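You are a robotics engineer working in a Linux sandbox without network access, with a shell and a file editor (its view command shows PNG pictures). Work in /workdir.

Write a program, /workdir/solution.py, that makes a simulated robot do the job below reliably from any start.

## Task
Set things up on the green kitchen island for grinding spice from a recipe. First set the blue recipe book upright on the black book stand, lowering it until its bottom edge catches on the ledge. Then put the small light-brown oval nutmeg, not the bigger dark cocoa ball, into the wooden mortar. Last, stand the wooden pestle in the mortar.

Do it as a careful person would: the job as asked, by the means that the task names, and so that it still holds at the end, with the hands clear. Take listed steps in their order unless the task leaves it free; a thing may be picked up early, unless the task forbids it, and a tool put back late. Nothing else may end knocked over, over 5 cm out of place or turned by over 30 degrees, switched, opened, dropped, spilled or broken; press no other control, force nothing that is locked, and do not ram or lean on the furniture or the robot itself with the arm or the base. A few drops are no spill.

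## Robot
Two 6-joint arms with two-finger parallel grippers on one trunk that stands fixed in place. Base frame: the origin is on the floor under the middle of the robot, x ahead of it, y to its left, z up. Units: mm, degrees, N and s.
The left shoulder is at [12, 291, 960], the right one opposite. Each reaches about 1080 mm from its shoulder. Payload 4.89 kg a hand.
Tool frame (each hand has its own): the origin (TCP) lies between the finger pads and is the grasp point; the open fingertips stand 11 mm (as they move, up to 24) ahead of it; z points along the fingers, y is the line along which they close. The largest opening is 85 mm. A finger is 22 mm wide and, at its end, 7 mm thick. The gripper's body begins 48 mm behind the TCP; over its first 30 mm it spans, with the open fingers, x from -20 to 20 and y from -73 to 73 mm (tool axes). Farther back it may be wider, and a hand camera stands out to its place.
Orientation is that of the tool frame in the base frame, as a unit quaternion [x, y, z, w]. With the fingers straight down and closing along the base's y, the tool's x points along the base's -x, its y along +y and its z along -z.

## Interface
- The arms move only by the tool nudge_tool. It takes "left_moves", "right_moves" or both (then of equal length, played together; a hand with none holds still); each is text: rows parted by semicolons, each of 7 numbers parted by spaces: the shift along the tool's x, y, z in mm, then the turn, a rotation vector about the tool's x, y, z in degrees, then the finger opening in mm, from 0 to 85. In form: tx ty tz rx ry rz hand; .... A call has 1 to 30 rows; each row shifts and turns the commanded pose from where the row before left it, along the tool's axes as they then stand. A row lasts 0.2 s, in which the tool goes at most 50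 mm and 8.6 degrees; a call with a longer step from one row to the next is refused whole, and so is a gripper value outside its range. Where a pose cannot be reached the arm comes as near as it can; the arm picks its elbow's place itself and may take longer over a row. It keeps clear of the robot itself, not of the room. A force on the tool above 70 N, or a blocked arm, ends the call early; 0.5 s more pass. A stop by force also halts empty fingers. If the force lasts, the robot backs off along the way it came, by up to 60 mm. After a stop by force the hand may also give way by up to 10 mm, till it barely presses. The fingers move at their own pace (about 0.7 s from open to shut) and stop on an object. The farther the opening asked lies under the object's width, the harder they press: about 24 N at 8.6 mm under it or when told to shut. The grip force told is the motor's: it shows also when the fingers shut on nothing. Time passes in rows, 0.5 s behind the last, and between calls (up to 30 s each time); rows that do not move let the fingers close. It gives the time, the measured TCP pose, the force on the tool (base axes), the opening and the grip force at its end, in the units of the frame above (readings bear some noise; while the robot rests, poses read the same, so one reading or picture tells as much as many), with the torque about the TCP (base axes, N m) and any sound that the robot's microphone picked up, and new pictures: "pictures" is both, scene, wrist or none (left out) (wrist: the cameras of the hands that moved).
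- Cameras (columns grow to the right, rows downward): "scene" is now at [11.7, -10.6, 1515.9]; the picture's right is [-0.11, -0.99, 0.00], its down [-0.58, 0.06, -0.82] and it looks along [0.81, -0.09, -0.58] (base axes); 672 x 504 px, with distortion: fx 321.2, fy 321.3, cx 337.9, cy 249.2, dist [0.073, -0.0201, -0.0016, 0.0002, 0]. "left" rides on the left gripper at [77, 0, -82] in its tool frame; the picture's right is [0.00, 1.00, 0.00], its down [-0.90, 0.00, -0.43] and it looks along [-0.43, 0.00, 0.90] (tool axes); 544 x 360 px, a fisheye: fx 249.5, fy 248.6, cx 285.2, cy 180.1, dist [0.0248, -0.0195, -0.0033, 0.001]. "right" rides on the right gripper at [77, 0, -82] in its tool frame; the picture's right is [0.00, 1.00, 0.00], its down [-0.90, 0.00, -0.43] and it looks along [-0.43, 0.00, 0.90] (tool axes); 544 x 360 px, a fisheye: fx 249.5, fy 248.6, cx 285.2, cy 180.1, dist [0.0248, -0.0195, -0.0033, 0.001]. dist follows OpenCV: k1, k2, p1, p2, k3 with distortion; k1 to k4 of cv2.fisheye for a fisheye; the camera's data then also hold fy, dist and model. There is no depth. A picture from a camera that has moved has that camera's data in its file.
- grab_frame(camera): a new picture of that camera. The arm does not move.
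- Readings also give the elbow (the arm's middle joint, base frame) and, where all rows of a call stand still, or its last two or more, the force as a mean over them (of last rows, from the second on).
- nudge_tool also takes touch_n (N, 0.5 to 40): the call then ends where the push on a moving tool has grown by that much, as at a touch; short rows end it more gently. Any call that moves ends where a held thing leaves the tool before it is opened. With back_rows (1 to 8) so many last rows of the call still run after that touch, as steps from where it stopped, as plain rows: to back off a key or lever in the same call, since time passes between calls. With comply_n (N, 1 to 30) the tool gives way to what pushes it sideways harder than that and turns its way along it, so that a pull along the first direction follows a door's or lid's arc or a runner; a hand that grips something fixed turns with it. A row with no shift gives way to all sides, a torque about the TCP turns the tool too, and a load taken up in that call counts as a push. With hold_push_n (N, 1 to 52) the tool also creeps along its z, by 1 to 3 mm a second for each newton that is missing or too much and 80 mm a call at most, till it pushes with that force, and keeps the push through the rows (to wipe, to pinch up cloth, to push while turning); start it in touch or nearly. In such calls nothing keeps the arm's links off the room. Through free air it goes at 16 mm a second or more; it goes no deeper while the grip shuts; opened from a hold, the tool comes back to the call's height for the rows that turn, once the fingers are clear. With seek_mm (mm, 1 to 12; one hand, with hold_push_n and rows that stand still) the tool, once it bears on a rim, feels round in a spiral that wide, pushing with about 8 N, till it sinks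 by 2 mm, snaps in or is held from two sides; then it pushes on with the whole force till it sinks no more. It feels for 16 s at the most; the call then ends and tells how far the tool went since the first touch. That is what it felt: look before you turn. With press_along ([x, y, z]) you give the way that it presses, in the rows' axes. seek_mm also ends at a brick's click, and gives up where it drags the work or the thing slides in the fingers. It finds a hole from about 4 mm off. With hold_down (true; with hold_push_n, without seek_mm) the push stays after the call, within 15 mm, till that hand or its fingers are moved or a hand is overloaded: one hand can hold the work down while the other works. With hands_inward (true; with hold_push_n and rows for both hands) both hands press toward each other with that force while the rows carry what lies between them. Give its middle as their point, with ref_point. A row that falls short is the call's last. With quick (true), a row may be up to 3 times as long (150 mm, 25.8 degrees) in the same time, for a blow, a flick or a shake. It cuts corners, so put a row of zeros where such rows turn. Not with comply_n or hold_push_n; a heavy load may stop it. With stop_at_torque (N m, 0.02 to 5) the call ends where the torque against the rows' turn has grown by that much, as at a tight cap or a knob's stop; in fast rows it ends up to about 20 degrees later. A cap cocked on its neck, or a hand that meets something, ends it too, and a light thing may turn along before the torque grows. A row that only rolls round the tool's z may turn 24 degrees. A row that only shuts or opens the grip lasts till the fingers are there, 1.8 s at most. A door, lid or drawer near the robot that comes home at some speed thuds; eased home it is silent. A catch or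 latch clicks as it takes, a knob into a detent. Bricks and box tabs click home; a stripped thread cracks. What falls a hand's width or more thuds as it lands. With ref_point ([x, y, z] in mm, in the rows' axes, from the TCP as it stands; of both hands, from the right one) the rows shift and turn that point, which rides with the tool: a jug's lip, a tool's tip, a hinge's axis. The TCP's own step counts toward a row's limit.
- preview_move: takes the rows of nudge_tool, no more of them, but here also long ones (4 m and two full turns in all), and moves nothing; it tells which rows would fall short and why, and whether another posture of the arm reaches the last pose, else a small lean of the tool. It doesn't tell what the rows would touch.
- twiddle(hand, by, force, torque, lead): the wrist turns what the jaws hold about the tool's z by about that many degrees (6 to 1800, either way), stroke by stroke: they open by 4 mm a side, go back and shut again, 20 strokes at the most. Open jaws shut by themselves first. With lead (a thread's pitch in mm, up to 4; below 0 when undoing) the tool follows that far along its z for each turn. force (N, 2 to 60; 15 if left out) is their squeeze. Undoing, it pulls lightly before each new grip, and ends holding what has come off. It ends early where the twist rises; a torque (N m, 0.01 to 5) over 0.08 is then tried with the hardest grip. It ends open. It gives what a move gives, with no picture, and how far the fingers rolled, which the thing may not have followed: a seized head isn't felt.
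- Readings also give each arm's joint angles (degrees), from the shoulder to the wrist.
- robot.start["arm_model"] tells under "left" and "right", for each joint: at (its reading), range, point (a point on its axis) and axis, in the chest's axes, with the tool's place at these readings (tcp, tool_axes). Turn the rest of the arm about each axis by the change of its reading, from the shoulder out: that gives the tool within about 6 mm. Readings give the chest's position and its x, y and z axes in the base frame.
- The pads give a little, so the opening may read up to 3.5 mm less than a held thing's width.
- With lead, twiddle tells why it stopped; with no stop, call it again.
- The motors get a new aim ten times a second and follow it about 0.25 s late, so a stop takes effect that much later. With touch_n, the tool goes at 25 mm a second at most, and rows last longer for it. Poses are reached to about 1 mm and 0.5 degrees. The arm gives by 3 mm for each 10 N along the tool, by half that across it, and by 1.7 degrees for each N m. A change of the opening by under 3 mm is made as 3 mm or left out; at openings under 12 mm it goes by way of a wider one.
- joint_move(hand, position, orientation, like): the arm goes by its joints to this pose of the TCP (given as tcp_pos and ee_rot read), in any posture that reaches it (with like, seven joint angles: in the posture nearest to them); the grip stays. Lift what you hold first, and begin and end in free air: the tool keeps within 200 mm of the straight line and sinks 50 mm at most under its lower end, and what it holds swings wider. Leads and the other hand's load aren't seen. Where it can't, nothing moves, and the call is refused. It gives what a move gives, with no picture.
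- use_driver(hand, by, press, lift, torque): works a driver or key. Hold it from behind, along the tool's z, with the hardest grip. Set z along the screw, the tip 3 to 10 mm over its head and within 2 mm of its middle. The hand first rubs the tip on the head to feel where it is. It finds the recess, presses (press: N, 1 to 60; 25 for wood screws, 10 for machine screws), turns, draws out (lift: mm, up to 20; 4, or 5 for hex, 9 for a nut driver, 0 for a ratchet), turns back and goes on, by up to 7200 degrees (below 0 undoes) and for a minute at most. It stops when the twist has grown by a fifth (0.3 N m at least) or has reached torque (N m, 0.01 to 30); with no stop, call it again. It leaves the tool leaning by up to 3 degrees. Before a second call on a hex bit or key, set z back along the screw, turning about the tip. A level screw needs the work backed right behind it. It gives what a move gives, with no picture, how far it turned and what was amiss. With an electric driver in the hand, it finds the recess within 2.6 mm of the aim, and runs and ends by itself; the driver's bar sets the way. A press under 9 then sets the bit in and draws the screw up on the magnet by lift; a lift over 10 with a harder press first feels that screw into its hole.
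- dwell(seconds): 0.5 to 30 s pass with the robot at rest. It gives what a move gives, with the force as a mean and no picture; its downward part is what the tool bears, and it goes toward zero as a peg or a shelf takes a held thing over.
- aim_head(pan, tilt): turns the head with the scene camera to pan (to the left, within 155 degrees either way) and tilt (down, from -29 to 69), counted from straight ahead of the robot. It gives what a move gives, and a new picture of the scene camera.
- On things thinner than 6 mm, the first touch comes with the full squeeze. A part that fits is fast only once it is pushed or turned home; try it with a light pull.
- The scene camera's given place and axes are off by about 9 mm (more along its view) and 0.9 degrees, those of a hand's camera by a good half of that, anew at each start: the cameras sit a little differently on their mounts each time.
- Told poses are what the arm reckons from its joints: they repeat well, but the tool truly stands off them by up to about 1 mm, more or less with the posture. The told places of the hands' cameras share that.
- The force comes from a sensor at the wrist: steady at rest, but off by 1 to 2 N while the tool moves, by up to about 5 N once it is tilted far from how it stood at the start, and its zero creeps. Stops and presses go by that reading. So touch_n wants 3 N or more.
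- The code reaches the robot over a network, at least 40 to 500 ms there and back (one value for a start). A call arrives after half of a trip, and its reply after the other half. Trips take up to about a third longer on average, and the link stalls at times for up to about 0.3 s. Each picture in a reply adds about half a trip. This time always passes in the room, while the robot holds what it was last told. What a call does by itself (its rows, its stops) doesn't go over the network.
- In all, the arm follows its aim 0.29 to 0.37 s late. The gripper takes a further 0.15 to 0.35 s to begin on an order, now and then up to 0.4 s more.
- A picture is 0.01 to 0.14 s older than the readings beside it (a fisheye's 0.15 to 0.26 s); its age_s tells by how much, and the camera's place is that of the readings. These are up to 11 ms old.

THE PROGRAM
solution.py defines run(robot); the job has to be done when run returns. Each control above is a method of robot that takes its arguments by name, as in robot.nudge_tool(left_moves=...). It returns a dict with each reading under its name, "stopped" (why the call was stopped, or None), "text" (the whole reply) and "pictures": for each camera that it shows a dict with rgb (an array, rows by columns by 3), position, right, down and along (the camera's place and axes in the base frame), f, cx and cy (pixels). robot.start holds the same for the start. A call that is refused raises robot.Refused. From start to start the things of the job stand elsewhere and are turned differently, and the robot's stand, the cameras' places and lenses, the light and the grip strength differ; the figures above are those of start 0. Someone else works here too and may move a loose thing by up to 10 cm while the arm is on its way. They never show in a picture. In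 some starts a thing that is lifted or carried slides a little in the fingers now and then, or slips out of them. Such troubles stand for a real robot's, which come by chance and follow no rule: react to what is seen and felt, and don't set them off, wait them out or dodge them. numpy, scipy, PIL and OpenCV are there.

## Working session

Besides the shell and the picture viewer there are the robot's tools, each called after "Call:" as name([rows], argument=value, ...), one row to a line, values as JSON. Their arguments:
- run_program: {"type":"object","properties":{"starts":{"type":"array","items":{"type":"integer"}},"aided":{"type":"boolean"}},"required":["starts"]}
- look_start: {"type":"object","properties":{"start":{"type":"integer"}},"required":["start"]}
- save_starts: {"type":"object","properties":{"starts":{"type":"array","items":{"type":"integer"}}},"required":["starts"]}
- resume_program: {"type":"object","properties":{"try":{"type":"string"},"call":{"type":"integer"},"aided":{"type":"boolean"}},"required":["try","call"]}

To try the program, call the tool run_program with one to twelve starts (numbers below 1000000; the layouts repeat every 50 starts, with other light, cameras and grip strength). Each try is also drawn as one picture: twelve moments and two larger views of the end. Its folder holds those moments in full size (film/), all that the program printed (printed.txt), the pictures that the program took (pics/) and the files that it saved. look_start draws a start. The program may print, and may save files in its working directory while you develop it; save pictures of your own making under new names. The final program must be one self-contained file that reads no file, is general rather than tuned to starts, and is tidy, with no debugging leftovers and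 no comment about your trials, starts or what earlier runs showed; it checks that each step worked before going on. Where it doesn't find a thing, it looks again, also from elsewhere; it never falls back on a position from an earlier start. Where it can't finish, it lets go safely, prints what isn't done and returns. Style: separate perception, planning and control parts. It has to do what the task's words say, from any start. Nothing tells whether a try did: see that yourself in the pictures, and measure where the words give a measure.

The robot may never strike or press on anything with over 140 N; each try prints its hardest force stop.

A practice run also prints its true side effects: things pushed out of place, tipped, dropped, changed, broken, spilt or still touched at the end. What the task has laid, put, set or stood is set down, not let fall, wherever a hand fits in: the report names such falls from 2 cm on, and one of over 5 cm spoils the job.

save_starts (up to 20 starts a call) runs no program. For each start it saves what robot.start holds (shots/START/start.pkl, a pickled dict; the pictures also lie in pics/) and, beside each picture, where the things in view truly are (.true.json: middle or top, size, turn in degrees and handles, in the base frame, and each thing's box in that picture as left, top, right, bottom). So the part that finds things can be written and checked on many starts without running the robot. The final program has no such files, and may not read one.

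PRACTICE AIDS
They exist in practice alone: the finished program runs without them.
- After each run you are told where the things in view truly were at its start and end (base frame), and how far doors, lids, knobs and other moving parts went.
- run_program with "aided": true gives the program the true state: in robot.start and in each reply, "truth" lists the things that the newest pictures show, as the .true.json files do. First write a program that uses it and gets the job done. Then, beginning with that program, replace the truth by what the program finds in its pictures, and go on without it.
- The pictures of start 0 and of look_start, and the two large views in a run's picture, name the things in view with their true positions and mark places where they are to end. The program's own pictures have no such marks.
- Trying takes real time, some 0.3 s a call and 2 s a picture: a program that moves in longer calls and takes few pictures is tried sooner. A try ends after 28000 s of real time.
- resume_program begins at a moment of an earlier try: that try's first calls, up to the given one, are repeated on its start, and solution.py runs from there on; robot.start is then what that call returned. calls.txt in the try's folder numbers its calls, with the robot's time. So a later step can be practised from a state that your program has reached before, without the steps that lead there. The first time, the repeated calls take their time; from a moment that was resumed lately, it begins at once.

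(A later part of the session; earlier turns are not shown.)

```bash
cd /workdir; cat src/00_head.py src/10_geometry.py src/20_robot.py
```

```text
"""Sets the kitchen island up for grinding spice.

The recipe book goes on its stand, then the nutmeg into the mortar, and last the pestle is stood in the mortar.

Perception fits models of the things to the edges in the hand cameras' pictures, and carves the free room out
of the same pictures. Planning chooses grasps, placements, viewpoints and routes in that room. Control carries
them out, looks again before each grasp and each release, and checks each step before it begins the next.
"""
import contextlib
import itertools
import math
from dataclasses import dataclass
from functools import cache, cached_property

import cv2
import numpy as np
from scipy import ndimage
from scipy.spatial import ConvexHull
from scipy.spatial.distance import cdist
from scipy.spatial.transform import Rotation


class Trouble(Exception):
    """A step did not work out."""


class NoWay(Trouble):
    """No grasp, placement or route was found."""


class WrongGrasp(NoWay):
    """The held thing cannot be set down the way it is held."""


class Blocked(Trouble):
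    """The arm met something that was not in its plan."""


class Lost(Trouble):
    """A thing was not found, wherever the cameras looked."""


# =============================================================================
# Geometry (mm and degrees; a pose is a 4 x 4 matrix, or a stack of them)
# =============================================================================

X, Y, Z = np.eye(3)
TABLE = 940.0


def norm(v):
    return np.linalg.norm(v, axis=-1)


def unit(v):
    v = np.asarray(v, float)
    return v / np.maximum(norm(v), 1e-9)[..., None]


def dot(a, b):
    return np.sum(a * b, axis=-1)


def angle(a, b):
    return np.degrees(np.arccos(np.clip(dot(unit(a), unit(b)), -1, 1)))


def heading(degrees):
    return np.array([math.cos(math.radians(degrees)), math.sin(math.radians(degrees)), 0.0])


def pose(axes=np.eye(3), at=(0, 0, 0)):
    axes, at = np.asarray(axes, float), np.asarray(at, float)
    result = np.zeros(np.broadcast_shapes(axes.shape[:-2], at.shape[:-1]) + (4, 4))
    result[..., :3, :3], result[..., :3, 3], result[..., 3, 3] = axes, at, 1
    return result


def shift(*offset):
    return pose(at=np.hstack(offset))


def backed(distance):
    """The shift by which a tool draws back along its fingers."""
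    return pose(at=np.multiply.outer(distance, -Z))


def turn(axis, degrees, about=(0, 0, 0)):
    axes = Rotation.from_rotvec(unit(axis) * degrees, degrees=True).as_matrix()
    return pose(axes, np.asarray(about, float) - axes @ about)


def frame(z, x, at=(0, 0, 0)):
    """The pose with this z axis whose x axis lies nearest to the given one."""
    z = unit(z)
    x = unit(x - dot(x, z)[..., None] * z)
    return pose(np.stack(np.broadcast_arrays(x, np.cross(z, x), z), axis=-1), at)


def inverse(placed):
    return np.linalg.inv(placed)


def apply(placed, points):
    """Points of a frame, in the frame's parent."""
    points = np.asarray(points, float)
    origin = placed[..., :3, 3] if points.ndim == 1 else placed[..., None, :3, 3]
    return points @ np.swapaxes(placed[..., :3, :3], -1, -2) + origin


def twist(six):
    """The pose for a shift and a rotation vector."""
    return pose(Rotation.from_rotvec(six[3:], degrees=True).as_matrix(), six[:3])


def difference(a, b):
    """The shift and rotation vector that lead from pose a to pose b, in a's axes."""
    step = inverse(a) @ b
    return np.r_[step[:3, 3], Rotation.from_matrix(step[:3, :3]).as_rotvec(degrees=True)]


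def close(a, b):
    six = difference(a, b)
    return norm(six[:3]) < 8 and norm(six[3:]) < 4


def line(a, b, step):
    """Poses on the straight way from a (left out) to b, at most step mm apart."""
    six = difference(a, b)
    count = max(1, math.ceil(max(norm(six[:3]), 6 * norm(six[3:])) / step))
    return np.array([a @ twist(six * i / count) for i in range(1, count + 1)])


def lattice(*axes):
    return np.stack(np.meshgrid(*axes, indexing='ij'), axis=-1).astype(float)


def balls(centres, radius):
    """Rows of x, y, z and radius."""
    centres = np.asarray(centres, float).reshape(-1, 3)
    return np.c_[centres, np.broadcast_to(radius, len(centres))]


def carried(placed, spheres):
    centres = apply(placed, spheres[:, :3])
    return np.concatenate([centres, np.broadcast_to(spheres[:, 3:], centres[..., :1].shape)], -1)


# =============================================================================
# Model of the robot
# =============================================================================

CAMERA = frame([-0.4322, 0, 0.9018], Y, [77, 0, -82])
OPEN = 85.0
PALM = np.vstack([balls([(0, y, -68) for y in (-17, 0, 17)], 21), balls([(0, 0, z) for z in (-100, -125, -150)], 39),
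                  balls([(82, 0, -102), (50, 0, -112)], 25), balls([(-44, 0, z) for z in (-88, -100, -112)], 15)])
FOOTPRINT = np.vstack([PALM, balls([(0, 0, z) for z in (14, -4, -22, -42)], (14, 14, 17, 20))])
MAST = balls([(-30, 0, z) for z in range(900, 1600, 70)], 90)


def fingertip(gap):
    """How far the fingertips stand ahead of the TCP at this opening."""
    return math.sqrt(57.5 ** 2 - (gap / 2 - 5.5) ** 2) - 33


def gripper_balls(gap):
    """Fingers, palm and camera in the tool frame."""
    half, tip = gap / 2, fingertip(gap)
    swing = math.atan2(37, 44) - math.asin((half - 5.5) / 57.5)
    inner, outer = np.array([half + 7.7, tip - 44.5]), np.array([half + 25.7, tip - 51])
    knuckle = np.array([30.6, -83.5]) + turn(Z, math.degrees(swing))[:2, :2] @ [31.5, -4.1]

    def link(a, b, count, across, radius):
        return balls([(x, *p) for p in np.linspace(a, b, count) for x in across], radius)

    finger = np.vstack([
        link((half + 3.5, tip - 3.5), (half + 3.5, tip - 34), 5, (-7.5, 0, 7.5), 3.8),
        link((half + 6, tip - 30), inner, 2, (-6, 6), 6),
        link(inner, outer, 3, (-7, 7), 7),
        link(outer, knuckle, 5, (-5, 5), 7.5),
        link(inner, (13.2, -77.5), 5, (-12, 12), 7.5),
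        link(knuckle, (30.6, -83.5), 3, (-5, 5), 9)])
    return np.vstack([PALM, finger, finger * [1, -1, 1, 1]])


class Arm:
    """Kinematics of one arm; a posture holds the angles of its six moving joints.

    The links are covered by OWN balls, of which the hand can meet the first UPPER.
    LEVERS tell about how many mm a degree of each joint sweeps.
    """

    LOW = np.array([-165, -90, 7, -60, 14, -172])
    HIGH = np.array([165, 105, 158, 265, 166, 172])
    LINKS = ((1, 2, 8, 55), (2, 3, 3, 64), (3, 4, 10, 44), (4, 5, 4, 46), (5, 6, 3, 46), (6, 7, 3, 42))
    UPPER, OWN = 25, 34
    LEVERS = np.array([12, 12, 9, 5, 5, 3])

    def __init__(self, side):
        self.side = side
        self.base = np.array([60.0, 420.0 * side, 960.0])

    def _chain(self, postures):
        pan, lift, elbow, pitch, yaw, roll = np.moveaxis(np.radians(postures), -1, 0)[..., None]
        ahead = X * np.cos(pan) - Y * self.side * np.sin(pan)
        inward = -self.side * np.cross(Z, ahead)
        slope = lift + elbow - pitch
        out = ahead * np.cos(slope) - Z * np.sin(slope)
        z = inward * np.cos(yaw) - (ahead * np.sin(slope) + Z * np.cos(slope)) * np.sin(yaw)
        x = -out * np.cos(roll) + self.side * np.cross(z, out) * np.sin(roll)
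        steps = [self.base + 0 * z, 138 * inward, 425 * (ahead * np.sin(lift) + Z * np.cos(lift)),
                 -131 * inward, 392 * (ahead * np.sin(lift + elbow) + Z * np.cos(lift + elbow)),
                 127 * inward, 100 * out, 70 * z, 172 * z]
        joints = np.cumsum(steps, axis=0)
        return joints, frame(z, x, joints[-1])

    def travel(self, a, b):
        return norm((a - b) * self.LEVERS)

    def tool(self, postures):
        return self._chain(postures)[1]

    def balls(self, postures, hand):
        """The links, followed by the balls that ride on the tool."""
        joints, tool = self._chain(postures)
        centres = [np.linspace(joints[a], joints[b], count, axis=-2) for a, b, count, _ in self.LINKS]
        centres += [(joints[b] + 20 * unit(joints[b] - joints[a]))[..., None, :] for a, b in ((5, 4), (4, 5), (7, 6))]
        radii = np.concatenate([[radius] * count for _, _, count, radius in self.LINKS] + [[46] * 3])
        centres = np.concatenate(centres, axis=-2)
        links = np.concatenate([centres, np.broadcast_to(radii[:, None], centres[..., :1].shape)], -1)
        return np.concatenate([links, carried(tool, hand)], axis=-2)

    def solve(self, tools):
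        """Postures for tool poses; NaN where a pose is out of reach."""
        x, z = tools[..., :3, 0], tools[..., :3, 2]
        wrist = tools[..., :3, 3] - 242 * z - self.base
        with np.errstate(invalid='ignore'):
            bearing = np.arctan2(wrist[..., 1], wrist[..., 0]) + self.side * np.arcsin(134 / norm(wrist[..., :2]))
            ahead = X * np.cos(bearing)[..., None] + Y * np.sin(bearing)[..., None]
            yaw = np.arccos(np.clip(-self.side * dot(z, np.cross(Z, ahead)), -1, 1))
            slope = np.arctan2(-dot(z, ahead), -z[..., 2])
            out = ahead * np.cos(slope)[..., None] - Z * np.sin(slope)[..., None]
            far, high = dot(wrist - 100 * out, ahead), (wrist - 100 * out)[..., 2]
            elbow = np.arccos((far ** 2 + high ** 2 - 425 ** 2 - 392 ** 2) / (2 * 425 * 392))
            lift = np.arctan2(far, high) - np.arctan2(392 * np.sin(elbow), 425 + 392 * np.cos(elbow))
            roll = np.arctan2(self.side * dot(z, np.cross(out, x)), -dot(out, x))
            pitch = (lift + elbow - slope + 1.3) % (2 * math.pi) - 1.3
        postures = np.degrees(np.stack([-self.side * bearing, lift, elbow, pitch, yaw, roll], axis=-1))
        inside = np.all((postures >= self.LOW) & (postures <= self.HIGH), axis=-1)
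        return np.where(inside[..., None], postures, np.nan)


def looking(eye, target, up):
    """The tool pose whose camera looks from eye at target, with this side up in the picture."""
    along = unit(np.asarray(target, float) - eye)
    return frame(along, np.cross(along, up), eye) @ inverse(CAMERA)
```

```bash
cd /workdir; cat src/30_shapes.py src/40_views.py src/50_fit.py
```

```text
# =============================================================================
# Models of the things
# =============================================================================

class Solid:
    """A convex piece of one colour, with points spread along its edges."""

    def __init__(self, corners, colour):
        hull = ConvexHull(corners)
        self.colour = colour
        self.planes = np.unique(hull.equations.round(5), axis=0)
        samples = []
        for face, neighbours in enumerate(hull.neighbors):
            for k, other in enumerate(neighbours):
                one, two = hull.equations[[face, other], :3]
                if other > face and one @ two < 0.9999:
                    a, b = corners[np.delete(hull.simplices[face], k)]
                    count = max(1, round(norm(b - a) / 8))
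                    samples += [(a + (b - a) * (i + 0.5) / count, unit(b - a), one, two) for i in range(count)]
        self.samples = np.array(samples)

    def beyond(self, point):
        return np.max(self.planes[:, :3] @ point + self.planes[:, 3])

    def depth(self, eye, rays):
        """How far along each ray from the eye the piece begins."""
        closing = rays @ self.planes[:, :3].T + 1e-12
        crossing = -(self.planes[:, :3] @ eye + self.planes[:, 3]) / closing
        enter = np.where(closing < 0, crossing, -np.inf).max(axis=1)
        leave = np.where(closing > 0, crossing, np.inf).min(axis=1)
        return np.where((enter < leave) & (leave > 0), enter, np.inf)


class Shape:
    """Convex pieces that give a thing's outline; subclasses add distances and a cover of balls."""

    def __init__(self, solids, low, high):
        self.solids = solids
        self.colours = np.array([solid.colour for solid in solids] + [''])
        self.samples = np.vstack([solid.samples for solid in solids])
        self.owners = np.concatenate([[solid.colour] * len(solid.samples) for solid in solids])
        self.middle, self.radius = (low + high) / 2, norm(high - low) / 2

    @cached_property
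    def marks(self):
        """Points in the thing and just outside it, each with a colour that speaks for or against it."""
        random = np.random.default_rng(0)
        inner, outer = [], []
        for solid in (solid for solid in self.solids if solid.colour != 'paper'):
            points, _, one, two = np.moveaxis(solid.samples, 1, 0)
            deeper = points + (points.mean(axis=0) - points) * random.uniform(0.1, 0.6, (len(points), 1))
            inner += [(point, solid.colour) for point in deeper]
            outer += [(point, solid.colour) for point in points + 16 * unit(one + two)
                      if min(other.beyond(point) for other in self.solids) > 9]
        inner, outer = ([group[i] for i in random.permutation(len(group))[:50]] for group in (inner, outer))
        return [(point, colour, weight / len(group))
                for group, own, bare in ((inner, 1, -0.3), (outer, -0.5, 0.5)) for point, colour in group
                for colour, weight in ((colour, own), ('table', bare))]

    def colour_along(self, eye, points):
        depths = np.array([solid.depth(eye, points - eye) for solid in self.solids])
        return self.colours[np.where(np.isfinite(depths).any(axis=0), depths.argmin(axis=0), -1)]

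    def outline(self, eye, width):
        """Edge points that part two colours as seen from the eye, their outward ways and inner colours."""
        points, along, one, two = np.moveaxis(self.samples, 1, 0)
        rays = points - eye
        rim = dot(rays, one) * dot(rays, two) < 0
        points, colours = points[rim], self.owners[rim]
        outward = unit(np.cross(along[rim], rays[rim]))
        outward *= np.sign(dot(outward, (one + two)[rim]))[:, None]
        aside = outward * width * norm(rays[rim])[:, None]
        inner, outer = np.split(self.colour_along(eye, np.vstack([points - aside, points + aside / 4])), 2)
        keep = (inner == colours) & (outer != colours)
        return points[keep], outward[keep], colours[keep]


class Boxes(Shape):
    """A thing made of boxes, each given as (colour, low corner, high corner, pose)."""

    def __init__(self, *boxes, cover=None):
        self.boxes = [(inverse(placed @ shift(np.add(low, high) / 2)), np.subtract(high, low) / 2)
                      for _, low, high, placed in boxes]
        corners = [apply(placed, list(itertools.product(*zip(low, high)))) for _, low, high, placed in boxes]
        super().__init__([Solid(points, box[0]) for points, box in zip(corners, boxes)],
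                         np.min(corners, axis=(0, 1)), np.max(corners, axis=(0, 1)))
        self.cover = cover

    def distance(self, points):
        beyond = np.array([abs(apply(back, points)) - half for back, half in self.boxes])
        return (norm(np.maximum(beyond, 0)) + np.minimum(beyond.max(axis=-1), 0)).min(axis=0)


class Turned(Shape):
    """A thing that is round about its z axis; profiles are lists of (z, radius)."""

    MARGIN = 100

    def __init__(self, colour, outside, hollow=(), facets=24, seen=None):
        circle = np.array([heading(360 * i / facets) for i in range(facets)])
        rings = [circle * radius + Z * z for z, radius in seen or outside]
        self.outside = np.array(outside, float)
        widest = self.outside[:, 1].max()
        super().__init__([Solid(np.vstack(pair), colour) for pair in zip(rings, rings[1:])],
                         np.array([-widest, -widest, outside[0][0]]), np.array([widest, widest, outside[-1][0]]))
        stations = np.linspace(outside[1][0], outside[-2][0], 12)
        self.cover = balls(stations[:, None] * Z, np.interp(stations, *self.outside.T))
        self.first = outside[0][0] - self.MARGIN
        size = np.ptp(np.vstack([self.outside, (0, 0)]), axis=0).astype(int) + 2 * self.MARGIN
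        z, radius = np.indices(size) + np.array([self.first, 0])[:, None, None]
        solid = radius <= np.interp(z, *self.outside.T, left=-1, right=-1)
        if hollow:
            solid &= radius > np.interp(z, *np.transpose(hollow), left=-1)
        self.field = ndimage.distance_transform_edt(~solid) - ndimage.distance_transform_edt(solid) + solid

    def distance(self, points):
        index = np.stack([points[..., 2] - self.first, norm(points[..., :2])])
        return ndimage.map_coordinates(self.field, index, order=1, mode='nearest')


BOOK_HALF = np.array([80.0, 8.0, 115.0])
BOOK = Boxes(('blue', (-80, -8, -115), (80, -7.6, 69), pose()),
             ('band', (-80, -8, 69), (80, -7.6, 115), pose()),
             ('paper', (-80, -7.6, -115), (80, 8, 115), pose()),
             cover=balls(lattice(np.linspace(-73, 73, 7), [0], np.linspace(-108, 108, 10)), 8))

LEDGE_TOP, LIP_FACE = 8.0, -55.0
STAND = Boxes(('black', (-90, -60, 0), (90, 60, LEDGE_TOP), pose()),
              ('black', (-90, -60, 0), (90, LIP_FACE, 24), pose()),
              ('black', (-85, 0, 0), (85, 4, 202), shift(0, -12.2, LEDGE_TOP) @ turn(X, -18)))

MORTAR_FLOOR, MORTAR_RIM = 35.0, 105.0
MORTAR = Turned('wood', [(0, 59), (8, 61), (18, 60), (28, 46), (36, 46), (48, 59), (62, 66), (78, 71), (MORTAR_RIM, 72)],
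                hollow=[(32, 38), (48, 47), (70, 56), (MORTAR_RIM, 59)])

PESTLE = Turned('wood', [(-100, 14), (-90, 22), (-48, 20), (3, 13.6), (68, 12.6), (91, 17), (100, 8)], facets=12)

NUTMEG = Turned('tan', [(-14.5, 2), (-12, 6), (-7, 9), (0, 10.3), (7, 9), (12, 6), (14.5, 2)], facets=12)

# The pot is known by its dark opening; a collar stands for its handles, whichever way they point.
POT = Turned('black', [(0, 110), (20, 126), (121, 128), (122, 176), (150, 176), (151, 130), (160, 130)],
             hollow=[(4, 105), (20, 120), (160, 121)], facets=48, seen=[(159, 124.5), (160, 125)])


def on_ledge(lean, skew=0, aside=0, inset=0):
    """The book's pose in the stand's frame, with its bottom edge on the ledge, so far behind the lip."""
    inset += BOOK_HALF[0] * math.sin(math.radians(abs(skew))) + 2 * BOOK_HALF[1] * math.cos(math.radians(lean))
    return (shift(aside, LIP_FACE + inset, LEDGE_TOP) @ turn(Z, skew) @ turn(X, -lean)
            @ shift(0, -BOOK_HALF[1], BOOK_HALF[2]))


def in_pot(bearing, lean):
    """The book's pose in the pot's frame, leaning on the rim; with a lean below zero its cover faces down."""
    slope = math.radians(abs(lean))
    offset = 91 - 156 * math.tan(slope) - BOOK_HALF[1] / math.cos(slope)
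    return (turn(Z, bearing) @ shift(0, offset, 4) @ turn(X, -abs(lean)) @ shift(0, 0, BOOK_HALF[2] + 8 * math.tan(slope))
            @ turn(Z, 180 * (lean < 0)))


def on_floor(bearing, radius, tilt=0, spin=0):
    """The nutmeg's pose in the mortar's frame, lying off the floor's middle."""
    return turn(Z, bearing) @ shift(radius, 0, MORTAR_FLOOR + 16) @ turn(Y, -tilt) @ turn(Z, spin) @ frame(X, Z)


def on_foot(bearing, radius, lean=0):
    """The pestle's pose in the mortar's frame, standing off the floor's middle and leaning outward."""
    return turn(Z, bearing) @ shift(radius, 0, MORTAR_FLOOR) @ turn(Y, lean) @ shift(0, 0, 100 + lean / 5)
# =============================================================================
# Perception: pictures
# =============================================================================

def ramp(value, zero, one):
    return np.clip((value - zero) / (one - zero), 0, 1)


def pick(image, pixels):
    """Interpolated values of an image at pixels; zero outside it."""
    flat = pixels.reshape(-1, 2).astype(np.float32)
    rows = np.pad(flat, ((0, -len(flat) % 256 + 256), (0, 0))).reshape(-1, 256, 2)
    values = cv2.remap(image, rows, None, cv2.INTER_LINEAR).reshape((-1,) + image.shape[2:])
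    return values[:len(flat)].reshape(pixels.shape[:-1] + image.shape[2:])


class Camera:
    """What belongs to one camera: its lens, the error of its mount and the table's colour in it."""

    def __init__(self, picture):
        self.fisheye = picture['model'] == 'fisheye'
        self.focal = np.array([picture['f'], picture['fy']])
        self.centre = np.array([picture['cx'], picture['cy']])
        self.distortion = np.array(picture['dist'])
        self.correction = pose()
        self.table_colour = None

    def project(self, points):
        k, depth = self.distortion, points[..., 2]
        if self.fisheye:
            radius = norm(points[..., :2]) + 1e-9
            slant = np.minimum(np.arctan2(radius, depth), 1.5)
            bent = slant * np.polyval([*k[3::-1], 1], slant ** 2)
            return points[..., :2] * (bent / radius)[..., None] * self.focal + self.centre
        x, y = np.clip(np.moveaxis(points[..., :2], -1, 0) / np.maximum(depth, 1e-3), -1.5, 1.5)
        r2 = x * x + y * y
        gain = 1 + r2 * (k[0] + r2 * (k[1] + r2 * k[4]))
        bent = [x * gain + 2 * k[2] * x * y + k[3] * (r2 + 2 * x * x),
                y * gain + 2 * k[3] * x * y + k[2] * (r2 + 2 * y * y)]
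        return np.stack(bent, axis=-1) * self.focal + self.centre


class View:
    """One picture, with the robot's body as it stood when the picture was taken."""

    def __init__(self, picture, camera, body):
        self.camera, self.body = camera, body
        self.rgb = picture['rgb'].astype(np.float32)
        self.told = frame(picture['along'], np.array(picture['right'], float), picture['position'])
        self.smooth = cv2.GaussianBlur(np.sqrt(self.rgb), (0, 0), 0.7)
        logs = np.log(cv2.GaussianBlur(self.rgb, (0, 0), 0.9) + 8)
        self.tints = np.dstack([logs[..., 0] - logs[..., 1], logs[..., 2] - logs[..., 1], logs[..., 1]])
        self.inside = np.zeros(self.rgb.shape[:2], np.float32)
        self.inside[3:-3, 3:-3] = 1
        if camera.fisheye:
            self.inside *= norm(lattice(*map(range, self.inside.shape)) - camera.centre[::-1]) < 262

    @property
    def placed(self):
        return self.told @ self.camera.correction

    @property
    def eye(self):
        return self.placed[:3, 3]

    def project(self, points):
        return self.camera.project(apply(inverse(self.placed), points))

    @cached_property
    def colours(self):
        """For each pixel, from 0 to 1, how well it shows each colour."""
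        red, blue, light = np.moveaxis(self.tints - self.camera.table_colour, -1, 0)
        shade = ramp(light, -0.3, -1.3)
        table = ramp(np.hypot(red - 0.03 * shade, blue - 0.05 * shade), 0.12, 0.07) * ramp(light, -1.6, -1.2)
        wood = ramp(red, 0.17, 0.33) * ramp(blue, 0.4, 0.25) * ramp(blue, -0.6, -0.4)
        dull = ramp(red, 0.48, 0.33) * ramp(blue, 0.55, 0.4)
        grey = dull * (1 - table) * ramp(blue, -0.1, 0)
        return {'table': table,
                'wood': wood,
                'tan': wood * ramp(blue, 0.12, 0.04) * ramp(blue, -0.35, -0.2) * np.interp(light, (-1.3, -0.5), (0.35, 1)),
                'blue': ramp(blue - red, 0.3, 0.5),
                'band': ramp(blue, -0.08, -0.17) * ramp(red, 0.3, 0.2),
                'paper': grey * ramp(light, -0.9, 0.1),
                'black': dull * (1 - 0.6 * table) * ramp(light, -0.1, -0.7)}

    @cached_property
    def nearness(self):
        """For each pixel, one over the distance to the robot's own body; zero where that is not in view."""
        near = np.zeros_like(self.inside)
        circle = np.array([heading(a) for a in range(0, 360, 45)])
        for *centre, radius in sorted(carried(inverse(self.placed), self.body), key=lambda ball: ball[3] - norm(ball[:3])):
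            if centre[2] > radius:
                ring = apply(frame(centre, X + Y, centre), circle * (radius + 2))
                cv2.fillConvexPoly(near, self.camera.project(ring).round().astype(np.int32), 1 / (norm(centre) - radius))
        return near

    @cached_property
    def uncovered(self):
        return self.inside * (self.nearness == 0)

    def shows(self, points):
        """Which of the points lie in the picture and are not behind the robot's body."""
        pixels = self.project(points)
        return (pick(self.inside, pixels) > 0.99) & (pick(self.nearness, pixels) * (norm(points - self.eye) + 10) < 1)


def learn_table_colour(views):
    spots = lattice(range(450, 1000, 15), range(-500, 500, 15), [TABLE]).reshape(-1, 3)
    tints = np.vstack([pick(view.tints, view.project(spots)) for view in views])
    green = (tints[:, 0] < 0.1) & (tints[:, 1] < -0.1) & (tints[:, 2] > 3.3)
    if green.sum() < 100:
        raise Trouble('the green table top is not in view')
    views[0].camera.table_colour = np.median(tints[green], axis=0)


# =============================================================================
# Perception: fitting models to pictures
# =============================================================================

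REACHES = (16, 12, 8, 4, 2.5, 2.5)
NEAREST = 30.0


@dataclass
class Sighting:
    """A fitted pose, the share of its visible outline that the pictures bear out, and that outline's size."""
    placed: np.ndarray
    support: float
    seen: int

    @property
    def rating(self):
        return self.support * self.seen / (self.seen + 20)


def trace(view, points, outward, inner, reach, finest=0.9):
    """Looks for the edge next to each outline point.

    inner(pixels) tells how well pixels show the inner colour. Gives the normals of the planes through
    the eye and each edge, scaled to pixels, the edges' offsets and how clear they are. A pixel
    counts as no smaller than finest mm, as the models are no truer than that.
    """
    scale = np.maximum(norm(points - view.eye) / view.camera.focal[0], finest)
    offsets = np.arange(-reach - 3.5, reach + 3.6, 0.5)
    pixels = view.project(points[:, None] + outward[:, None] * (scale[:, None] * offsets)[..., None])
    colour = pick(view.smooth, pixels)
    step = (colour[:, 4:] - colour[:, :-4])[:, 4:-4]
    strength = np.sqrt(dot(step, step) + 6 * (step[..., 0] - step[..., 1]) ** 2)
    match = ndimage.uniform_filter1d(inner(pixels), 5, axis=1)
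    contrast = (match[:, :-8] - match[:, 8:])[:, 2:-2]
    offsets = offsets[6:-6]
    merit = strength * np.clip(contrast, 0.05, 0.5) * (1 - 0.4 * (offsets / reach) ** 2)
    rows, best = np.arange(len(points)), merit.argmax(axis=1).clip(1, len(offsets) - 2)
    before, peak, after = (strength[rows, best + i] for i in (-1, 0, 1))
    found = offsets[best] + 0.25 * np.clip((after - before) / np.maximum(2 * peak - before - after, 1e-3), -2, 2)
    clear = ramp(peak, 0.4, 1.2) * (0.2 + 0.8 * ramp(contrast[rows, best], 0, 0.4)) * (abs(found) < reach)
    rays = unit(points + outward * (scale * found)[:, None] - view.eye)
    return (outward - rays * dot(outward, rays)[:, None]) / scale[:, None], found, clear


def solve_pose(guess, spread, measure, reaches):
    """The pose that best lays an outline on its edges, within the given spread about the guess.

    measure(pose, reach) gives the outline points and what trace() gives for them.
    """
    six, spread = np.zeros(6), np.maximum(spread, 1e-3)
    for reach in reaches:
        placed = guess @ twist(six)
        points, normals, found, clear = measure(placed, reach)
        if len(points) < 6:
            return Sighting(guess, 0.0, len(points))
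        normals = normals @ placed[:3, :3]
        slopes = np.c_[normals, np.radians(np.cross(apply(inverse(placed), points), normals))]
        change = np.zeros(6)
        for tolerance in np.geomspace(reach, 0.25 * reach, 5):
            weights = clear / (1 + ((found - slopes @ change) / tolerance) ** 2) / 4
            change = np.linalg.solve(slopes.T * weights @ slopes + np.diag(spread ** -2),
                                     slopes.T * weights @ found - six / spread ** 2)
        six += change
    support = np.mean(clear * ramp(abs(found - slopes @ change), 2, 1))
    return Sighting(guess @ twist(six), float(support), len(points))


def hidden(points, eyes, things, way=1):
    """Which of the points one of the things hides from each eye; with way -1, which have one behind them."""
    rays = (eyes[..., None, :] - points)[..., None, :]
    steps = np.arange(10, min(norm(rays).max(initial=0), 600) + 1, 7)
    sight = points[:, None] + way * unit(rays) * np.minimum(steps, norm(rays))[..., None]
    result = np.zeros(rays.shape[:-2], bool)
    for thing in things:
        result |= thing.distance(sight, 4).min(axis=-1, initial=4) < 3
    return result


def visible_outline(shape, placed, view, others):
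    """The outline points that are not too near, not hidden and not lost against a thing of the same colour."""
    points, outward, colours = shape.outline(apply(inverse(placed), view.eye), 2 / view.camera.focal[0])
    points, outward = apply(placed, points), outward @ placed[:3, :3].T
    keep = view.shows(points) & (norm(points - view.eye) > NEAREST)
    keep[keep] = ~hidden(points[keep], view.eye, others)
    alike = [other for other in others if other.shape.colours[0] == shape.colours[0]]
    keep[keep] = ~hidden(points[keep], view.eye, alike, -1)
    return points[keep], outward[keep], colours[keep]


def colour_match(view, colours, pixels):
    match = np.zeros(pixels.shape[:-1])
    for name in set(colours):
        match[colours == name] = pick(view.colours[name], pixels[colours == name])
    return match


def align(shape, guess, spread, views, others, reaches, axes):
    """Refines a guessed pose on the edges in the pictures; spread counts along and about the given axes."""
    offset = inverse(axes) @ guess

    def measure(placed, reach):
        parts = []
        for view in views:
            points, outward, colours = visible_outline(shape, placed @ offset, view, others)
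            parts.append((points, *trace(view, points, outward, lambda at: colour_match(view, colours, at), reach)))
        return [np.concatenate(column) for column in zip(*parts)]

    sighting = solve_pose(axes, spread, measure, reaches)
    sighting.placed = sighting.placed @ offset
    return sighting


def speckled_side(mortar, view, others):
    """Points from the middle of the mortar's floor to where peppercorns lie; the longer, the surer."""
    spots = lattice(range(-44, 45), range(-44, 45), [MORTAR_FLOOR + 2])[:, :, 0]
    points, floor = apply(mortar.placed, spots), norm(spots[..., :2]) < 33
    shown = floor & view.shows(points)
    shown[shown] = ~hidden(points[shown], view.eye, [mortar, *others])
    if shown.sum() < 0.6 * floor.sum():
        return np.zeros(3)
    pits = cv2.morphologyEx(pick(view.tints, view.project(points))[..., 2], cv2.MORPH_BLACKHAT,
                            cv2.getStructuringElement(cv2.MORPH_ELLIPSE, (9, 9)))[shown]
    pits = np.minimum(pits / (pits.mean() + 1e-3), 3)
    return (pits - pits.mean()) @ spots[shown] / floor.sum() * (300 / norm(view.eye - mortar.centre)) ** 4


MOUNT_SPREAD = np.array([16, 16, 32, 0.9, 0.9, 0.9])
FINGER_EDGES = (
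    ((10.77, 47.67, 6.54), (10.77, 44.42, 6.54), 4), ((8.77, 42.92, 10.53), (-8.77, 42.92, 10.53), 8),
    ((-10.77, 42.52, 5), (-10.77, 42.52, -24), 12), ((10.77, 49.17, -2), (10.77, 49.17, 6), 4),
    ((12.05, 70.53, -66), (12.05, 72.99, -47), 12), ((16.94, 27.86, -52), (16.94, 19.3, -62), 10),
    ((16.94, 33.16, -64), (16.94, 39.11, -57), 5), ((7.59, 68, -35), (7.59, 63, -33.72), 3),
    ((9.98, 15, -49.46), (9.98, 9, -49.46), 5))


def calibrate(views, tool):
    """Finds how a hand camera truly sits, from the edges of its open fingers in the mean of its pictures.

    tool is the hand's pose in the last of the views.
    """
    camera, mount = views[-1].camera, inverse(tool) @ views[-1].told
    camera.correction = pose()
    mean = View({'rgb': np.mean([view.rgb for view in views], axis=0), 'position': (0, 0, 0), 'along': Z, 'right': X},
                camera, None)
    points, outward = [], []
    for (a, b, count), side in itertools.product(FINGER_EDGES, (1, -1)):
        a, b = apply(inverse(mount), np.array([a, b]) * [1, side, 1])
        points += [a + (b - a) * (i + 0.5) / count for i in range(count)]
        outward += [side * unit(np.cross(a, b))] * count
    points, outward = np.array(points), np.array(outward)
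    dark = ramp(mean.tints[..., 2], np.median(mean.tints[..., 2]), 3.0)

    def merits(shifts):
        inner, outer = (camera.project((points + outward * aside)[::2] + shifts[:, None]) for aside in (-0.9, 0.9))
        contrast = np.clip(pick(dark, inner) - pick(dark, outer), -0.1, 0.25) * (pick(dark, inner) > 0.2)
        return np.sum(pick(mean.inside, inner) * pick(mean.inside, outer) * (contrast - 0.05), axis=1)

    def measure(placed, reach):
        at = apply(placed, points)
        keep = pick(mean.inside, camera.project(at)) > 0.99
        return at[keep], *trace(mean, at[keep], outward[keep], lambda pixels: 3 * pick(dark, pixels), reach, 0)

    trials = lattice(range(-15, 16), range(-15, 16), range(-26, 27, 2)).reshape(31, -1, 3)
    guess = shift(trials.reshape(-1, 3)[np.argmax([merits(row) for row in trials])])
    camera.correction = inverse(solve_pose(guess, MOUNT_SPREAD, measure, (4, 3, 2, 2)).placed)
```

```bash
cd /workdir; cat src/60_world.py src/70_errands.py
```

```text
# =============================================================================
# Perception: the things and the room between them
# =============================================================================

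CELL = 8.0
CORNER = np.array([300.0, -680.0, TABLE + CELL / 2])
CELLS = (112, 176, 20)
NEAR = 130.0
FAIR, CLEAR = 0.4, 0.62


def cell_centres(layer):
    return CORNER + CELL * lattice(range(CELLS[0]), range(CELLS[1]), [layer])[:, :, 0]


class Thing:
    """A shape, where it was last seen, and the ways in which it can lie.

    rests are its poses on the table, over the base frame's origin, and seats its poses in the frame of
    the host that it is to end on. spread and freedom tell how far a fit may leave the former and the latter.
    A large thing can pivot in the fingers, and is not easily mistaken; it is astray while it is seen to be gone.
    """

    def __init__(self, name, shape, rests, spread, host=None, seats=(), freedom=None):
        self.name, self.shape, self.rests, self.spread = name, shape, rests, spread
        self.host, self.seats, self.freedom = host, np.array(seats), freedom
        self.large = shape.radius > 50
        self.placed, self.evidence = None, 0
        self.sure = self.charted = self.astray = False

    def seen_at(self, sighting):
        """Moves the thing to a sighting; one that differs little is averaged with those before it."""
        change = difference(self.placed, sighting.placed)
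        steady = norm(change[:3]) < 6.5 and norm(change[3:]) < 4
        self.evidence = sighting.seen + steady * min(self.evidence, 300)
        self.placed = self.placed @ twist(change * sighting.seen / self.evidence)

    def drop(self):
        """Takes the thing to have fallen straight down."""
        spheres = carried(self.placed, self.shape.cover)
        self.placed = shift(0, 0, TABLE - np.min(spheres[:, 2] - spheres[:, 3])) @ self.placed

    def near_host(self, within):
        return self.host is not None and norm((self.centre - self.host.centre)[:2]) < within

    @property
    def centre(self):
        return apply(self.placed, self.shape.middle)

    def distance(self, points, limit):
        """The distance from each point to the thing; limit where it is surely farther."""
        result = np.full(points.shape[:-1], float(limit))
        near = norm(points - self.centre) < self.shape.radius + limit
        result[near] = self.shape.distance(apply(inverse(self.placed), points[near]))
        return result


def rough_poses(thing, views, allowed):
    """Yields poses on the table in which the pictures show the thing's colours in its shape, best first."""

    @cache
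    def layer(colour, index):
        """How well a layer of cells shows a colour: in any view for the table, else in the near ones."""
        cells = cell_centres(index)
        pixels = [view.project(cells) for view in views]
        shown = np.array([pick(view.uncovered, at) for view, at in zip(views, pixels)])
        match = shown * [pick(view.colours[colour], at) for view, at in zip(views, pixels)]
        near = np.array([(450 / np.maximum(norm(cells - view.eye), 350)) ** 3 for view in views])
        mean = np.sum(near * match, axis=0) / (np.sum(near * shown, axis=0) + 0.3)
        return np.pad(match.max(axis=0) if colour == 'table' else mean, border)

    border = math.ceil(2 * thing.shape.radius / CELL) + 4
    scores = np.zeros((len(thing.rests),) + CELLS[:2], np.float32)
    points = np.array([mark[0] for mark in thing.shape.marks])
    for score, rest in zip(scores, thing.rests):
        cells = np.round((apply(rest, points) - Z * CORNER[2]) / CELL).astype(int) + [border, border, 0]
        for (i, j, k), (_, colour, weight) in zip(cells, thing.shape.marks):
            score += weight * layer(colour, max(k, 0))[i:i + CELLS[0], j:j + CELLS[1]]
    scores[:, ~allowed] = -1
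    while True:
        best, i, j = np.unravel_index(scores.argmax(), scores.shape)
        yield shift(CORNER[:2] + CELL * np.array([i, j]), 0) @ thing.rests[best]
        alike = [norm(difference(thing.rests[best], rest)[3:]) < 40 for rest in thing.rests]
        scores[alike, max(i - 4, 0):i + 5, max(j - 4, 0):j + 5] = -1


class Clutter:
    """The room over the table through which no picture has seen the bare top."""

    def __init__(self):
        self.top = np.zeros(CELLS[:2], np.uint8)
        self.full = np.ones(CELLS, bool)
        self._field = None

    def carve(self, view):
        bare = view.colours['table'] * view.uncovered
        self.top |= pick(bare, view.project(cell_centres(0))) > 0.7
        cells = np.argwhere(self.full)
        self.full[tuple(cells[pick(bare, view.project(CORNER + CELL * cells)) > 0.7].T)] = False
        self._field = None

    def leave_out(self, thing):
        """Drops the cells of a thing that has a model of its own."""
        cells = np.argwhere(self.full)
        points = CORNER + CELL * cells
        own = np.any([thing.distance(points - Z * drop, 20) < 14 for drop in range(0, 260, 20)], axis=0)
        self.full[tuple(cells[own].T)] = False
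        self._field = None

    def table(self):
        """The spots that belong to the table top."""
        seen = np.argwhere(ndimage.binary_opening(self.top, iterations=2))[:, ::-1].astype(np.int32)
        if not len(seen):
            return np.ones(CELLS[:2], bool)
        corners = cv2.boxPoints(cv2.minAreaRect(seen)).round().astype(np.int32)
        return cv2.fillConvexPoly(np.zeros_like(self.top), corners, 1) > 0

    def bare(self, points):
        """Whether the bare top has been seen under each point."""
        index = np.moveaxis((points - CORNER)[..., :2] / CELL, -1, 0)
        return ndimage.map_coordinates(self.top, index, order=0) > 0

    def heights(self):
        """How many cells high the clutter stands on each spot of the table; a lid may float over clear glass."""
        full = self.full & ndimage.binary_erosion(self.table(), iterations=2, border_value=1)[..., None]
        standing = ndimage.binary_opening(full[..., :5].any(axis=-1), np.ones((2, 2)))
        full &= ndimage.binary_dilation(standing, iterations=3)[..., None]
        labels, _ = ndimage.label(full)
        full &= np.isin(labels, labels[standing])
        return np.max(full * np.arange(1, CELLS[2] + 1), axis=-1)

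    def distance(self, points):
        if self._field is None:
            empty = np.arange(CELLS[2] + 14) >= self.heights()[..., None]
            self._field = CELL * (ndimage.distance_transform_edt(empty) - ndimage.distance_transform_edt(~empty)
                                  + np.where(empty, -0.5, 0.5))
        index = np.moveaxis((points - CORNER) / CELL, -1, 0)
        return ndimage.map_coordinates(self._field, index, order=1, cval=200)


class World:
    """All that is known of the things and of the clutter round them."""

    def __init__(self):
        yaws, bearings = range(0, 360, 15), range(0, 360, 30)
        on_table = shift(0, 0, TABLE)
        self.stand = Thing('book stand', STAND, [turn(Z, yaw) @ on_table for yaw in yaws], (40, 40, 0.3, 0, 0, 20))
        self.mortar = Thing('mortar', MORTAR, [on_table], (40, 40, 0.3, 0, 0, 0))
        self.pot = Thing('pot', POT, [on_table], (40, 40, 0.3, 0, 0, 0))
        self.book = Thing(
            'recipe book', BOOK,
            [turn(Z, yaw) @ shift(0, 0, TABLE + 4) @ turn(X, -lean) @ shift(0, -8, 115)
             for yaw in yaws for lean in (15, 30, 45, 65, 90)], (30, 30, 30, 20, 10, 20),
            self.stand, [on_ledge(24.5, 0, aside) for aside in (0, -25, 25)] + [on_ledge(18, inset=26)],
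            (20, 20, 10, 10, 10, 10))
        self.pestle = Thing(
            'pestle', PESTLE, [frame(heading(yaw), Z, Z * (TABLE + 20.5)) for yaw in yaws], (0.5, 40, 40, 20, 0.5, 0),
            self.mortar, [on_foot(bearing, *way) for bearing in bearings for way in ((21, 0), (15, 22), (-38, 52))],
            (20, 20, 6, 20, 20, 0))
        self.nutmeg = Thing(
            'nutmeg', NUTMEG, [frame(heading(yaw), Z, Z * (TABLE + 10.3)) for yaw in range(0, 180, 45)],
            (0.2, 40, 40, 90, 0, 0),
            self.mortar, [on_floor(bearing, 22) for bearing in bearings] + [on_floor(0, 0)], (2, 20, 20, 60, 0, 0))
        self.things = (self.mortar, self.stand, self.pot, self.book, self.pestle, self.nutmeg)
        self.clutter = Clutter()
        self.peppercorns = np.zeros(3)

    def known(self, *but):
        return [thing for thing in self.things if thing.placed is not None and thing not in but]

    def fit(self, thing, guesses, views, spread, axes=None):
        """The best sighting that one of the guessed poses leads to."""

        def refine(guess, reaches):
            nearest = sorted(views, key=lambda view: norm(view.eye - apply(guess, thing.shape.middle)))[:6]
            return align(thing.shape, guess, spread, nearest, self.known(thing, self.nutmeg), reaches,
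                         guess if axes is None else axes)

        if len(guesses) > 2:
            rough = sorted((refine(guess, REACHES[:4]) for guess in guesses), key=lambda sighting: -sighting.rating)
            guesses = [sighting.placed for sighting in rough[:2]]
        return max((refine(guess, REACHES) for guess in guesses), key=lambda sighting: sighting.rating)

    def search(self, thing, views, within=np.inf):
        """The best sighting of the thing on the table, anywhere or near where it was."""
        spots = cell_centres(1)
        allowed = self.clutter.table()
        if np.isfinite(within):
            allowed &= norm((spots - thing.centre)[..., :2]) < within
        if thing.charted:
            allowed &= self.clutter.distance(spots) > 0
        if thing is not self.book:
            for other in self.known(thing, self.nutmeg):
                allowed &= other.distance(spots, 10) > 5
        guesses, sightings = rough_poses(thing, views, allowed), []
        while len(sightings) < 4 and not any(sighting.rating > CLEAR for sighting in sightings):
            sighting = self.fit(thing, list(itertools.islice(guesses, 8)), views, thing.spread)
            if thing.charted and self.clutter.distance(apply(sighting.placed, [thing.shape.middle])) < 0:
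                sighting.support = 0.0
            sightings.append(sighting)
        return max(sightings, key=lambda sighting: sighting.rating)

    def _settle(self, thing, sighting, views, least=FAIR):
        """Takes a sighting as true if the pictures bear it out; what sits on the thing has moved with it."""
        thing.sure = sighting.rating > least
        if not thing.sure:
            return False
        if thing.charted and norm((sighting.placed - thing.placed)[:3, 3]) > 8:
            for guest in self.known():
                if guest.host is thing and guest.sure and guest.near_host(60):
                    guest.placed = sighting.placed @ inverse(thing.placed) @ guest.placed
        thing.seen_at(sighting)
        if not thing.charted:
            self.clutter.leave_out(thing)
            thing.charted = True
        if self.mortar in (thing, thing.host):
            self.peppercorns = 0.8 * self.peppercorns + sum(speckled_side(self.mortar, view, [self.pestle]) for view in views)
        return True

    def chart(self, views):
        """Finds all things, and the clutter, in the pictures of a survey."""
        for view in views:
            self.clutter.carve(view)
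        for thing in self.things:
            thing.placed = self.search(thing, views).placed
        for thing in self.things:
            self._settle(thing, self.fit(thing, [thing.placed], views, thing.spread), views)

    def locate(self, thing, views, within=NEAR, least=FAIR):
        """Looks for the thing where it was, on the table near by, on its host and in the pot; tells whether it is found.

        It takes better evidence to believe that the thing has moved than that it has not.
        """
        stayed = self.fit(thing, [thing.placed], views, thing.freedom if thing.near_host(70) else thing.spread)
        rivals = [(stayed, 0)]
        if stayed.rating < CLEAR:
            rivals.append((self.search(thing, views, within), 0.16))
            if thing.near_host(within + 50):
                rivals.append((self.fit(thing, thing.host.placed @ thing.seats, views, thing.freedom), 0.05))
        if thing is self.book and stayed.rating < FAIR and self.pot.distance(thing.centre, within) < within:
            fallen = [self.pot.placed @ in_pot(bearing, lean) for bearing in range(0, 360, 20) for lean in (38, -38)]
            rivals.append((self.fit(thing, fallen, views, thing.spread), 0.16))
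        best, doubt = max(rivals, key=lambda rival: rival[0].rating - rival[1])
        found = self._settle(thing, best, views, least + doubt * (0.4 if thing.large else 1))
        thing.astray = thing.large and not found and stayed.support < 0.3 and stayed.seen > 50
        return found

    def follow(self, hand, views, least=FAIR):
        """Finds how the held thing has slid and turned between the finger pads; tells whether the views show it."""
        thing, tool = hand.load, hand.tool
        firm, loose = (1.5, 0.7, 1.5, 0.7, 0.7, 0.7), (12, 0.7, 12, 0.7, 12, 0.7)
        sightings = [self.fit(thing, [tool @ hand.hold], views, spread, tool) for spread in (firm, loose)]
        if max(sighting.rating for sighting in sightings) < CLEAR:
            guesses = [shift(-drop * Z) @ tool @ turn(Y, swing) @ hand.hold
                       for drop in (0, 20, 40) for swing in range(-56, 57, 8)]
            sightings.append(self.fit(thing, guesses, views, loose, tool))
        doubts = np.array([0, 0.5, 0.8][:len(sightings)]) / math.sqrt(sightings[0].seen + 10)
        best = sightings[np.argmax([sighting.rating for sighting in sightings] - doubts)]
        if best.rating > least:
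            thing.placed, hand.hold = best.placed, inverse(tool) @ best.placed
        return best.rating > least
# =============================================================================
# Planning: the three errands
# =============================================================================

@dataclass
class Options:
    """Poses to choose from, cheapest first."""
    poses: np.ndarray
    costs: np.ndarray

    @classmethod
    def of(cls, pairs):
        return cls(*map(np.array, zip(*sorted(pairs, key=lambda pair: pair[1]))))


class Errand:
    """Bringing one thing to its host.

    grasps are tool poses in the thing's frame; the fingers may stop short of one by shortfall. They come in
    opened to one of wide, are told the squeezes until they press, read between narrow and broad while they
    hold, and open to release. The thing is first raised by lift, and swing limits the lever of its weight.

    goals() are poses of the thing; those that cost more than bearable call for another grasp. The thing comes
    to a goal in a straight line from hover, an offset in its own frame, and may touch down so many mm early
    or late and so many degrees askew; with no late, it is let go at the goal without touching.

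    misses are the tool poses of grasps that failed, and snags the places where the thing touched too early.
    """
    can_pass = False
    swing, bearable, shortfall = np.inf, 1000, 7

    def __init__(self, world, thing):
        self.world, self.thing, self.target = world, thing, thing.host
        self.grasps = Options.of(self._grasps())
        self.origin, self.misses, self.snags, self.releases = None, [], [], 0

    def relative(self, thing):
        return inverse(self.target.placed) @ thing.placed

    def goals(self):
        return Options.of((self.target.placed @ seat, cost) for seat, cost in self._seats())

    def way_in(self, placed, grasps):
        """The tool poses at which the fingers have come in on the thing, so placed, and those at which they shut."""
        return placed @ grasps, placed @ grasps

    def is_down(self, goal):
        return dot(apply(inverse(goal), self.thing.placed[:3, 3]), unit(self.hover)) < self.early

    def is_true(self, goal):
        """Whether the held thing points the way it should."""
        return angle(self.thing.placed[:3, 2], goal[:3, 2]) < self.askew


class BookErrand(Errand):
    words = 'the recipe book on the stand'
    squeezes, narrow, broad, release = (0,), 10, 21, 25
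    hover, lift, late, askew = 32 * Z, 170, 14, 8
    can_pass = True
    swing, bearable, shortfall = 70, 80, 14

    def __init__(self, world):
        super().__init__(world, world.book)

    def _grasps(self):
        spots = [(across, depth) for across in (-62, -46, -24, 0, 24, 46, 62) for depth in (13, 21, 31, 42)]
        spots += [(across, depth) for across in (-44, 44) for depth in (65, 110)]
        ways = list(itertools.product(spots, range(-90, 91, 15)))
        ways += [((68 * end, depth), -slant * end) for end in (1, -1) for depth in (13, 21, 31) for slant in (64, 70, 76)]
        for ((across, depth), slant), side in itertools.product(ways, (1, -1)):
            z = turn(Y, -slant)[:3, :3] @ -Z
            tool = frame(z, side * np.cross(Y, z), (across, 0, BOOK_HALF[2] - depth))
            if np.min(BOOK.distance(apply(tool, PALM[:, :3])) - PALM[:, 3]) > 5:
                shallow = np.interp(depth, (13, 21, 31, 42), (36, 18, 7, 0))
                yield tool, shallow + np.interp(abs(across), (0, 46, 62, 68), (0, 2, 6, 16))

    def _seats(self):
        """Square and in the middle of the ledge; askew and off the middle only where the reach is short."""
        ways = [(lean, 0, 0) for lean in (21, 18, 15, 12)]
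        ways += [(lean, skew * way, aside * end) for way in (1, -1) for end in (1, -1)
                 for lean, skew, aside in ((21, 0, 12), (18, 4, 12), (14, 8, 12), (16, 9, 16), (16, 9, 26))]
        for lean, skew, aside in dict.fromkeys(ways):
            seat = on_ledge(lean, skew, aside, 1.5)
            snagged = min(sum(norm(seat[:3, 3] - snag) < 2 for snag in self.snags), 2)
            yield seat, 0.8 * (21 - lean) + 4 * abs(skew) + abs(aside) + 30 * (abs(skew) > 8) + 12 * snagged

    @property
    def sunk(self):
        """Whether the book stands on its bottom edge, but leans too far for the fingers to get under it."""
        return abs(self.thing.placed[2, 1]) > 0.58 and apply(self.thing.placed, -BOOK_HALF * Z)[2] < TABLE + 25

    @property
    def wide(self):
        return (40,) if self.sunk else (40, 26)

    def way_in(self, placed, grasps):
        """A sunk book is caught behind its top edge with one fingertip, and tipped up before the fingers shut."""
        if not self.sunk:
            return super().way_in(placed, grasps)
        under = -np.sign(placed[2, 1])
        edge = BOOK_HALF * (0, under, 1)
        raised = placed @ turn(X, 20 * under, about=edge * (1, 1, -1))
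        tips = apply(grasps, [(side, 0, fingertip(self.wide[0])) for side in (-11, 11)])[..., 2].min(axis=-1)
        catching = pose(at=np.multiply.outer(edge[2] - 13 - tips, Z) - 8 * under * Y) @ grasps
        return shift(apply(placed, edge) - apply(raised, edge)) @ raised @ catching, raised @ grasps

    @property
    def early(self):
        """If the book keeps touching early, it may slide the last bit once its edge is behind the lip."""
        return 8 if len(self.snags) < 3 else 18

    def done(self):
        book = self.relative(self.thing)
        corners = apply(book, BOOK_HALF * [(-1, 1, -1), (1, 1, -1)])
        seated = np.all((corners[:, 1] > LIP_FACE + 5) & (corners[:, 1] < 0) & (abs(corners[:, 2] - LEDGE_TOP) < 9))
        return seated and abs(book[0, 3]) < 35 and angle(book[:3, 2], turn(X, -22)[:3, 2]) < 9 and book[1, 1] > 0


class NutmegErrand(Errand):
    words = 'the nutmeg in the mortar'
    wide, squeezes, narrow, broad, release = (46, 34), (24, 20.5, 17.5), 18, 26, 33
    hover, lift, early, late, askew = 100 * X, 120, 12, None, 180

    def __init__(self, world):
        super().__init__(world, world.nutmeg)

    def _grasps(self):
        for spin, skew, pitch, roll, back in itertools.product((0, 180), (0, -15, 15, -30, 30), (0, -15, 15, -30, 30),
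                                                               (0, -12, 12), (16, 18, 20)):
            tool = turn(X, spin + skew) @ turn(Y, pitch) @ turn(Z, roll) @ frame(-X, Z, back * X)
            yield tool, 0.5 * abs(skew) + 0.3 * abs(pitch) + 0.8 * abs(roll) + 3 * (back - 16)

    def _seats(self):
        """Near the wall and among the peppercorns, which leaves the bare floor to the pestle."""
        for bearing, radius, tilt, spin in itertools.product(range(0, 360, 30), (21, 17, 12), (0, 6, 12, 19), (0, 180)):
            astray = angle(heading(bearing), self.world.peppercorns)
            yield on_floor(bearing, radius, tilt, spin), 2 * (21 - radius) + 0.2 * abs(tilt - 12) + 0.2 * astray

    def done(self):
        at = self.relative(self.thing)[:3, 3]
        return norm(at[:2]) < 45 and at[2] > MORTAR_FLOOR


class PestleErrand(Errand):
    words = 'the pestle in the mortar'
    wide, squeezes, narrow, broad, release = (50, 38), (0,), 22, 32, 62
    hover, lift, early, late, askew = 92 * Z, 120, 9, 14, 3.5

    def __init__(self, world):
        super().__init__(world, world.pestle)

    def _grasps(self):
        rolls = sorted({*range(-180, 180, 30), -20, -10, 10, 20})
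        for along, pitch, roll, back, side in itertools.product((3, 18, 35, 55), (0, 15, 30, 45), rolls, (7, 11), (1, -1)):
            tool = shift(0, 0, along) @ turn(Z, roll) @ turn(Y, -pitch) @ frame(-X, side * Z, back * X)
            yield tool, 0.3 * abs(along - 15) + 0.1 * abs(pitch - 30) + 0.2 * min(abs(roll), 30) + back - 7

    def _seats(self):
        """Upright on the bare part of the floor, clear of the nutmeg."""
        taken = np.array([self.relative(self.world.nutmeg)[:3, 3], *self.snags]) * [1, 1, 0]
        bearing = max(range(0, 360, 10), key=lambda bearing: angle(heading(bearing), self.world.peppercorns)
                      - np.sum(6 * np.maximum(33 - norm(22 * heading(bearing) - taken), 0)))
        for spin in range(0, 360, 15):
            yield on_foot(bearing, 22) @ turn(Z, spin), 0

    def done(self):
        """It is to stand on its foot; if it has tipped over several times, leaning on the rim will do."""
        pestle = self.relative(self.thing)
        foot, lean = apply(pestle, -100 * Z), angle(pestle[:3, 2], Z)
        return norm(foot[:2]) < 50 and foot[2] < MORTAR_FLOOR + 30 and lean < (12, 12, 12, 40, 40, 60)[min(self.releases, 5)]
```

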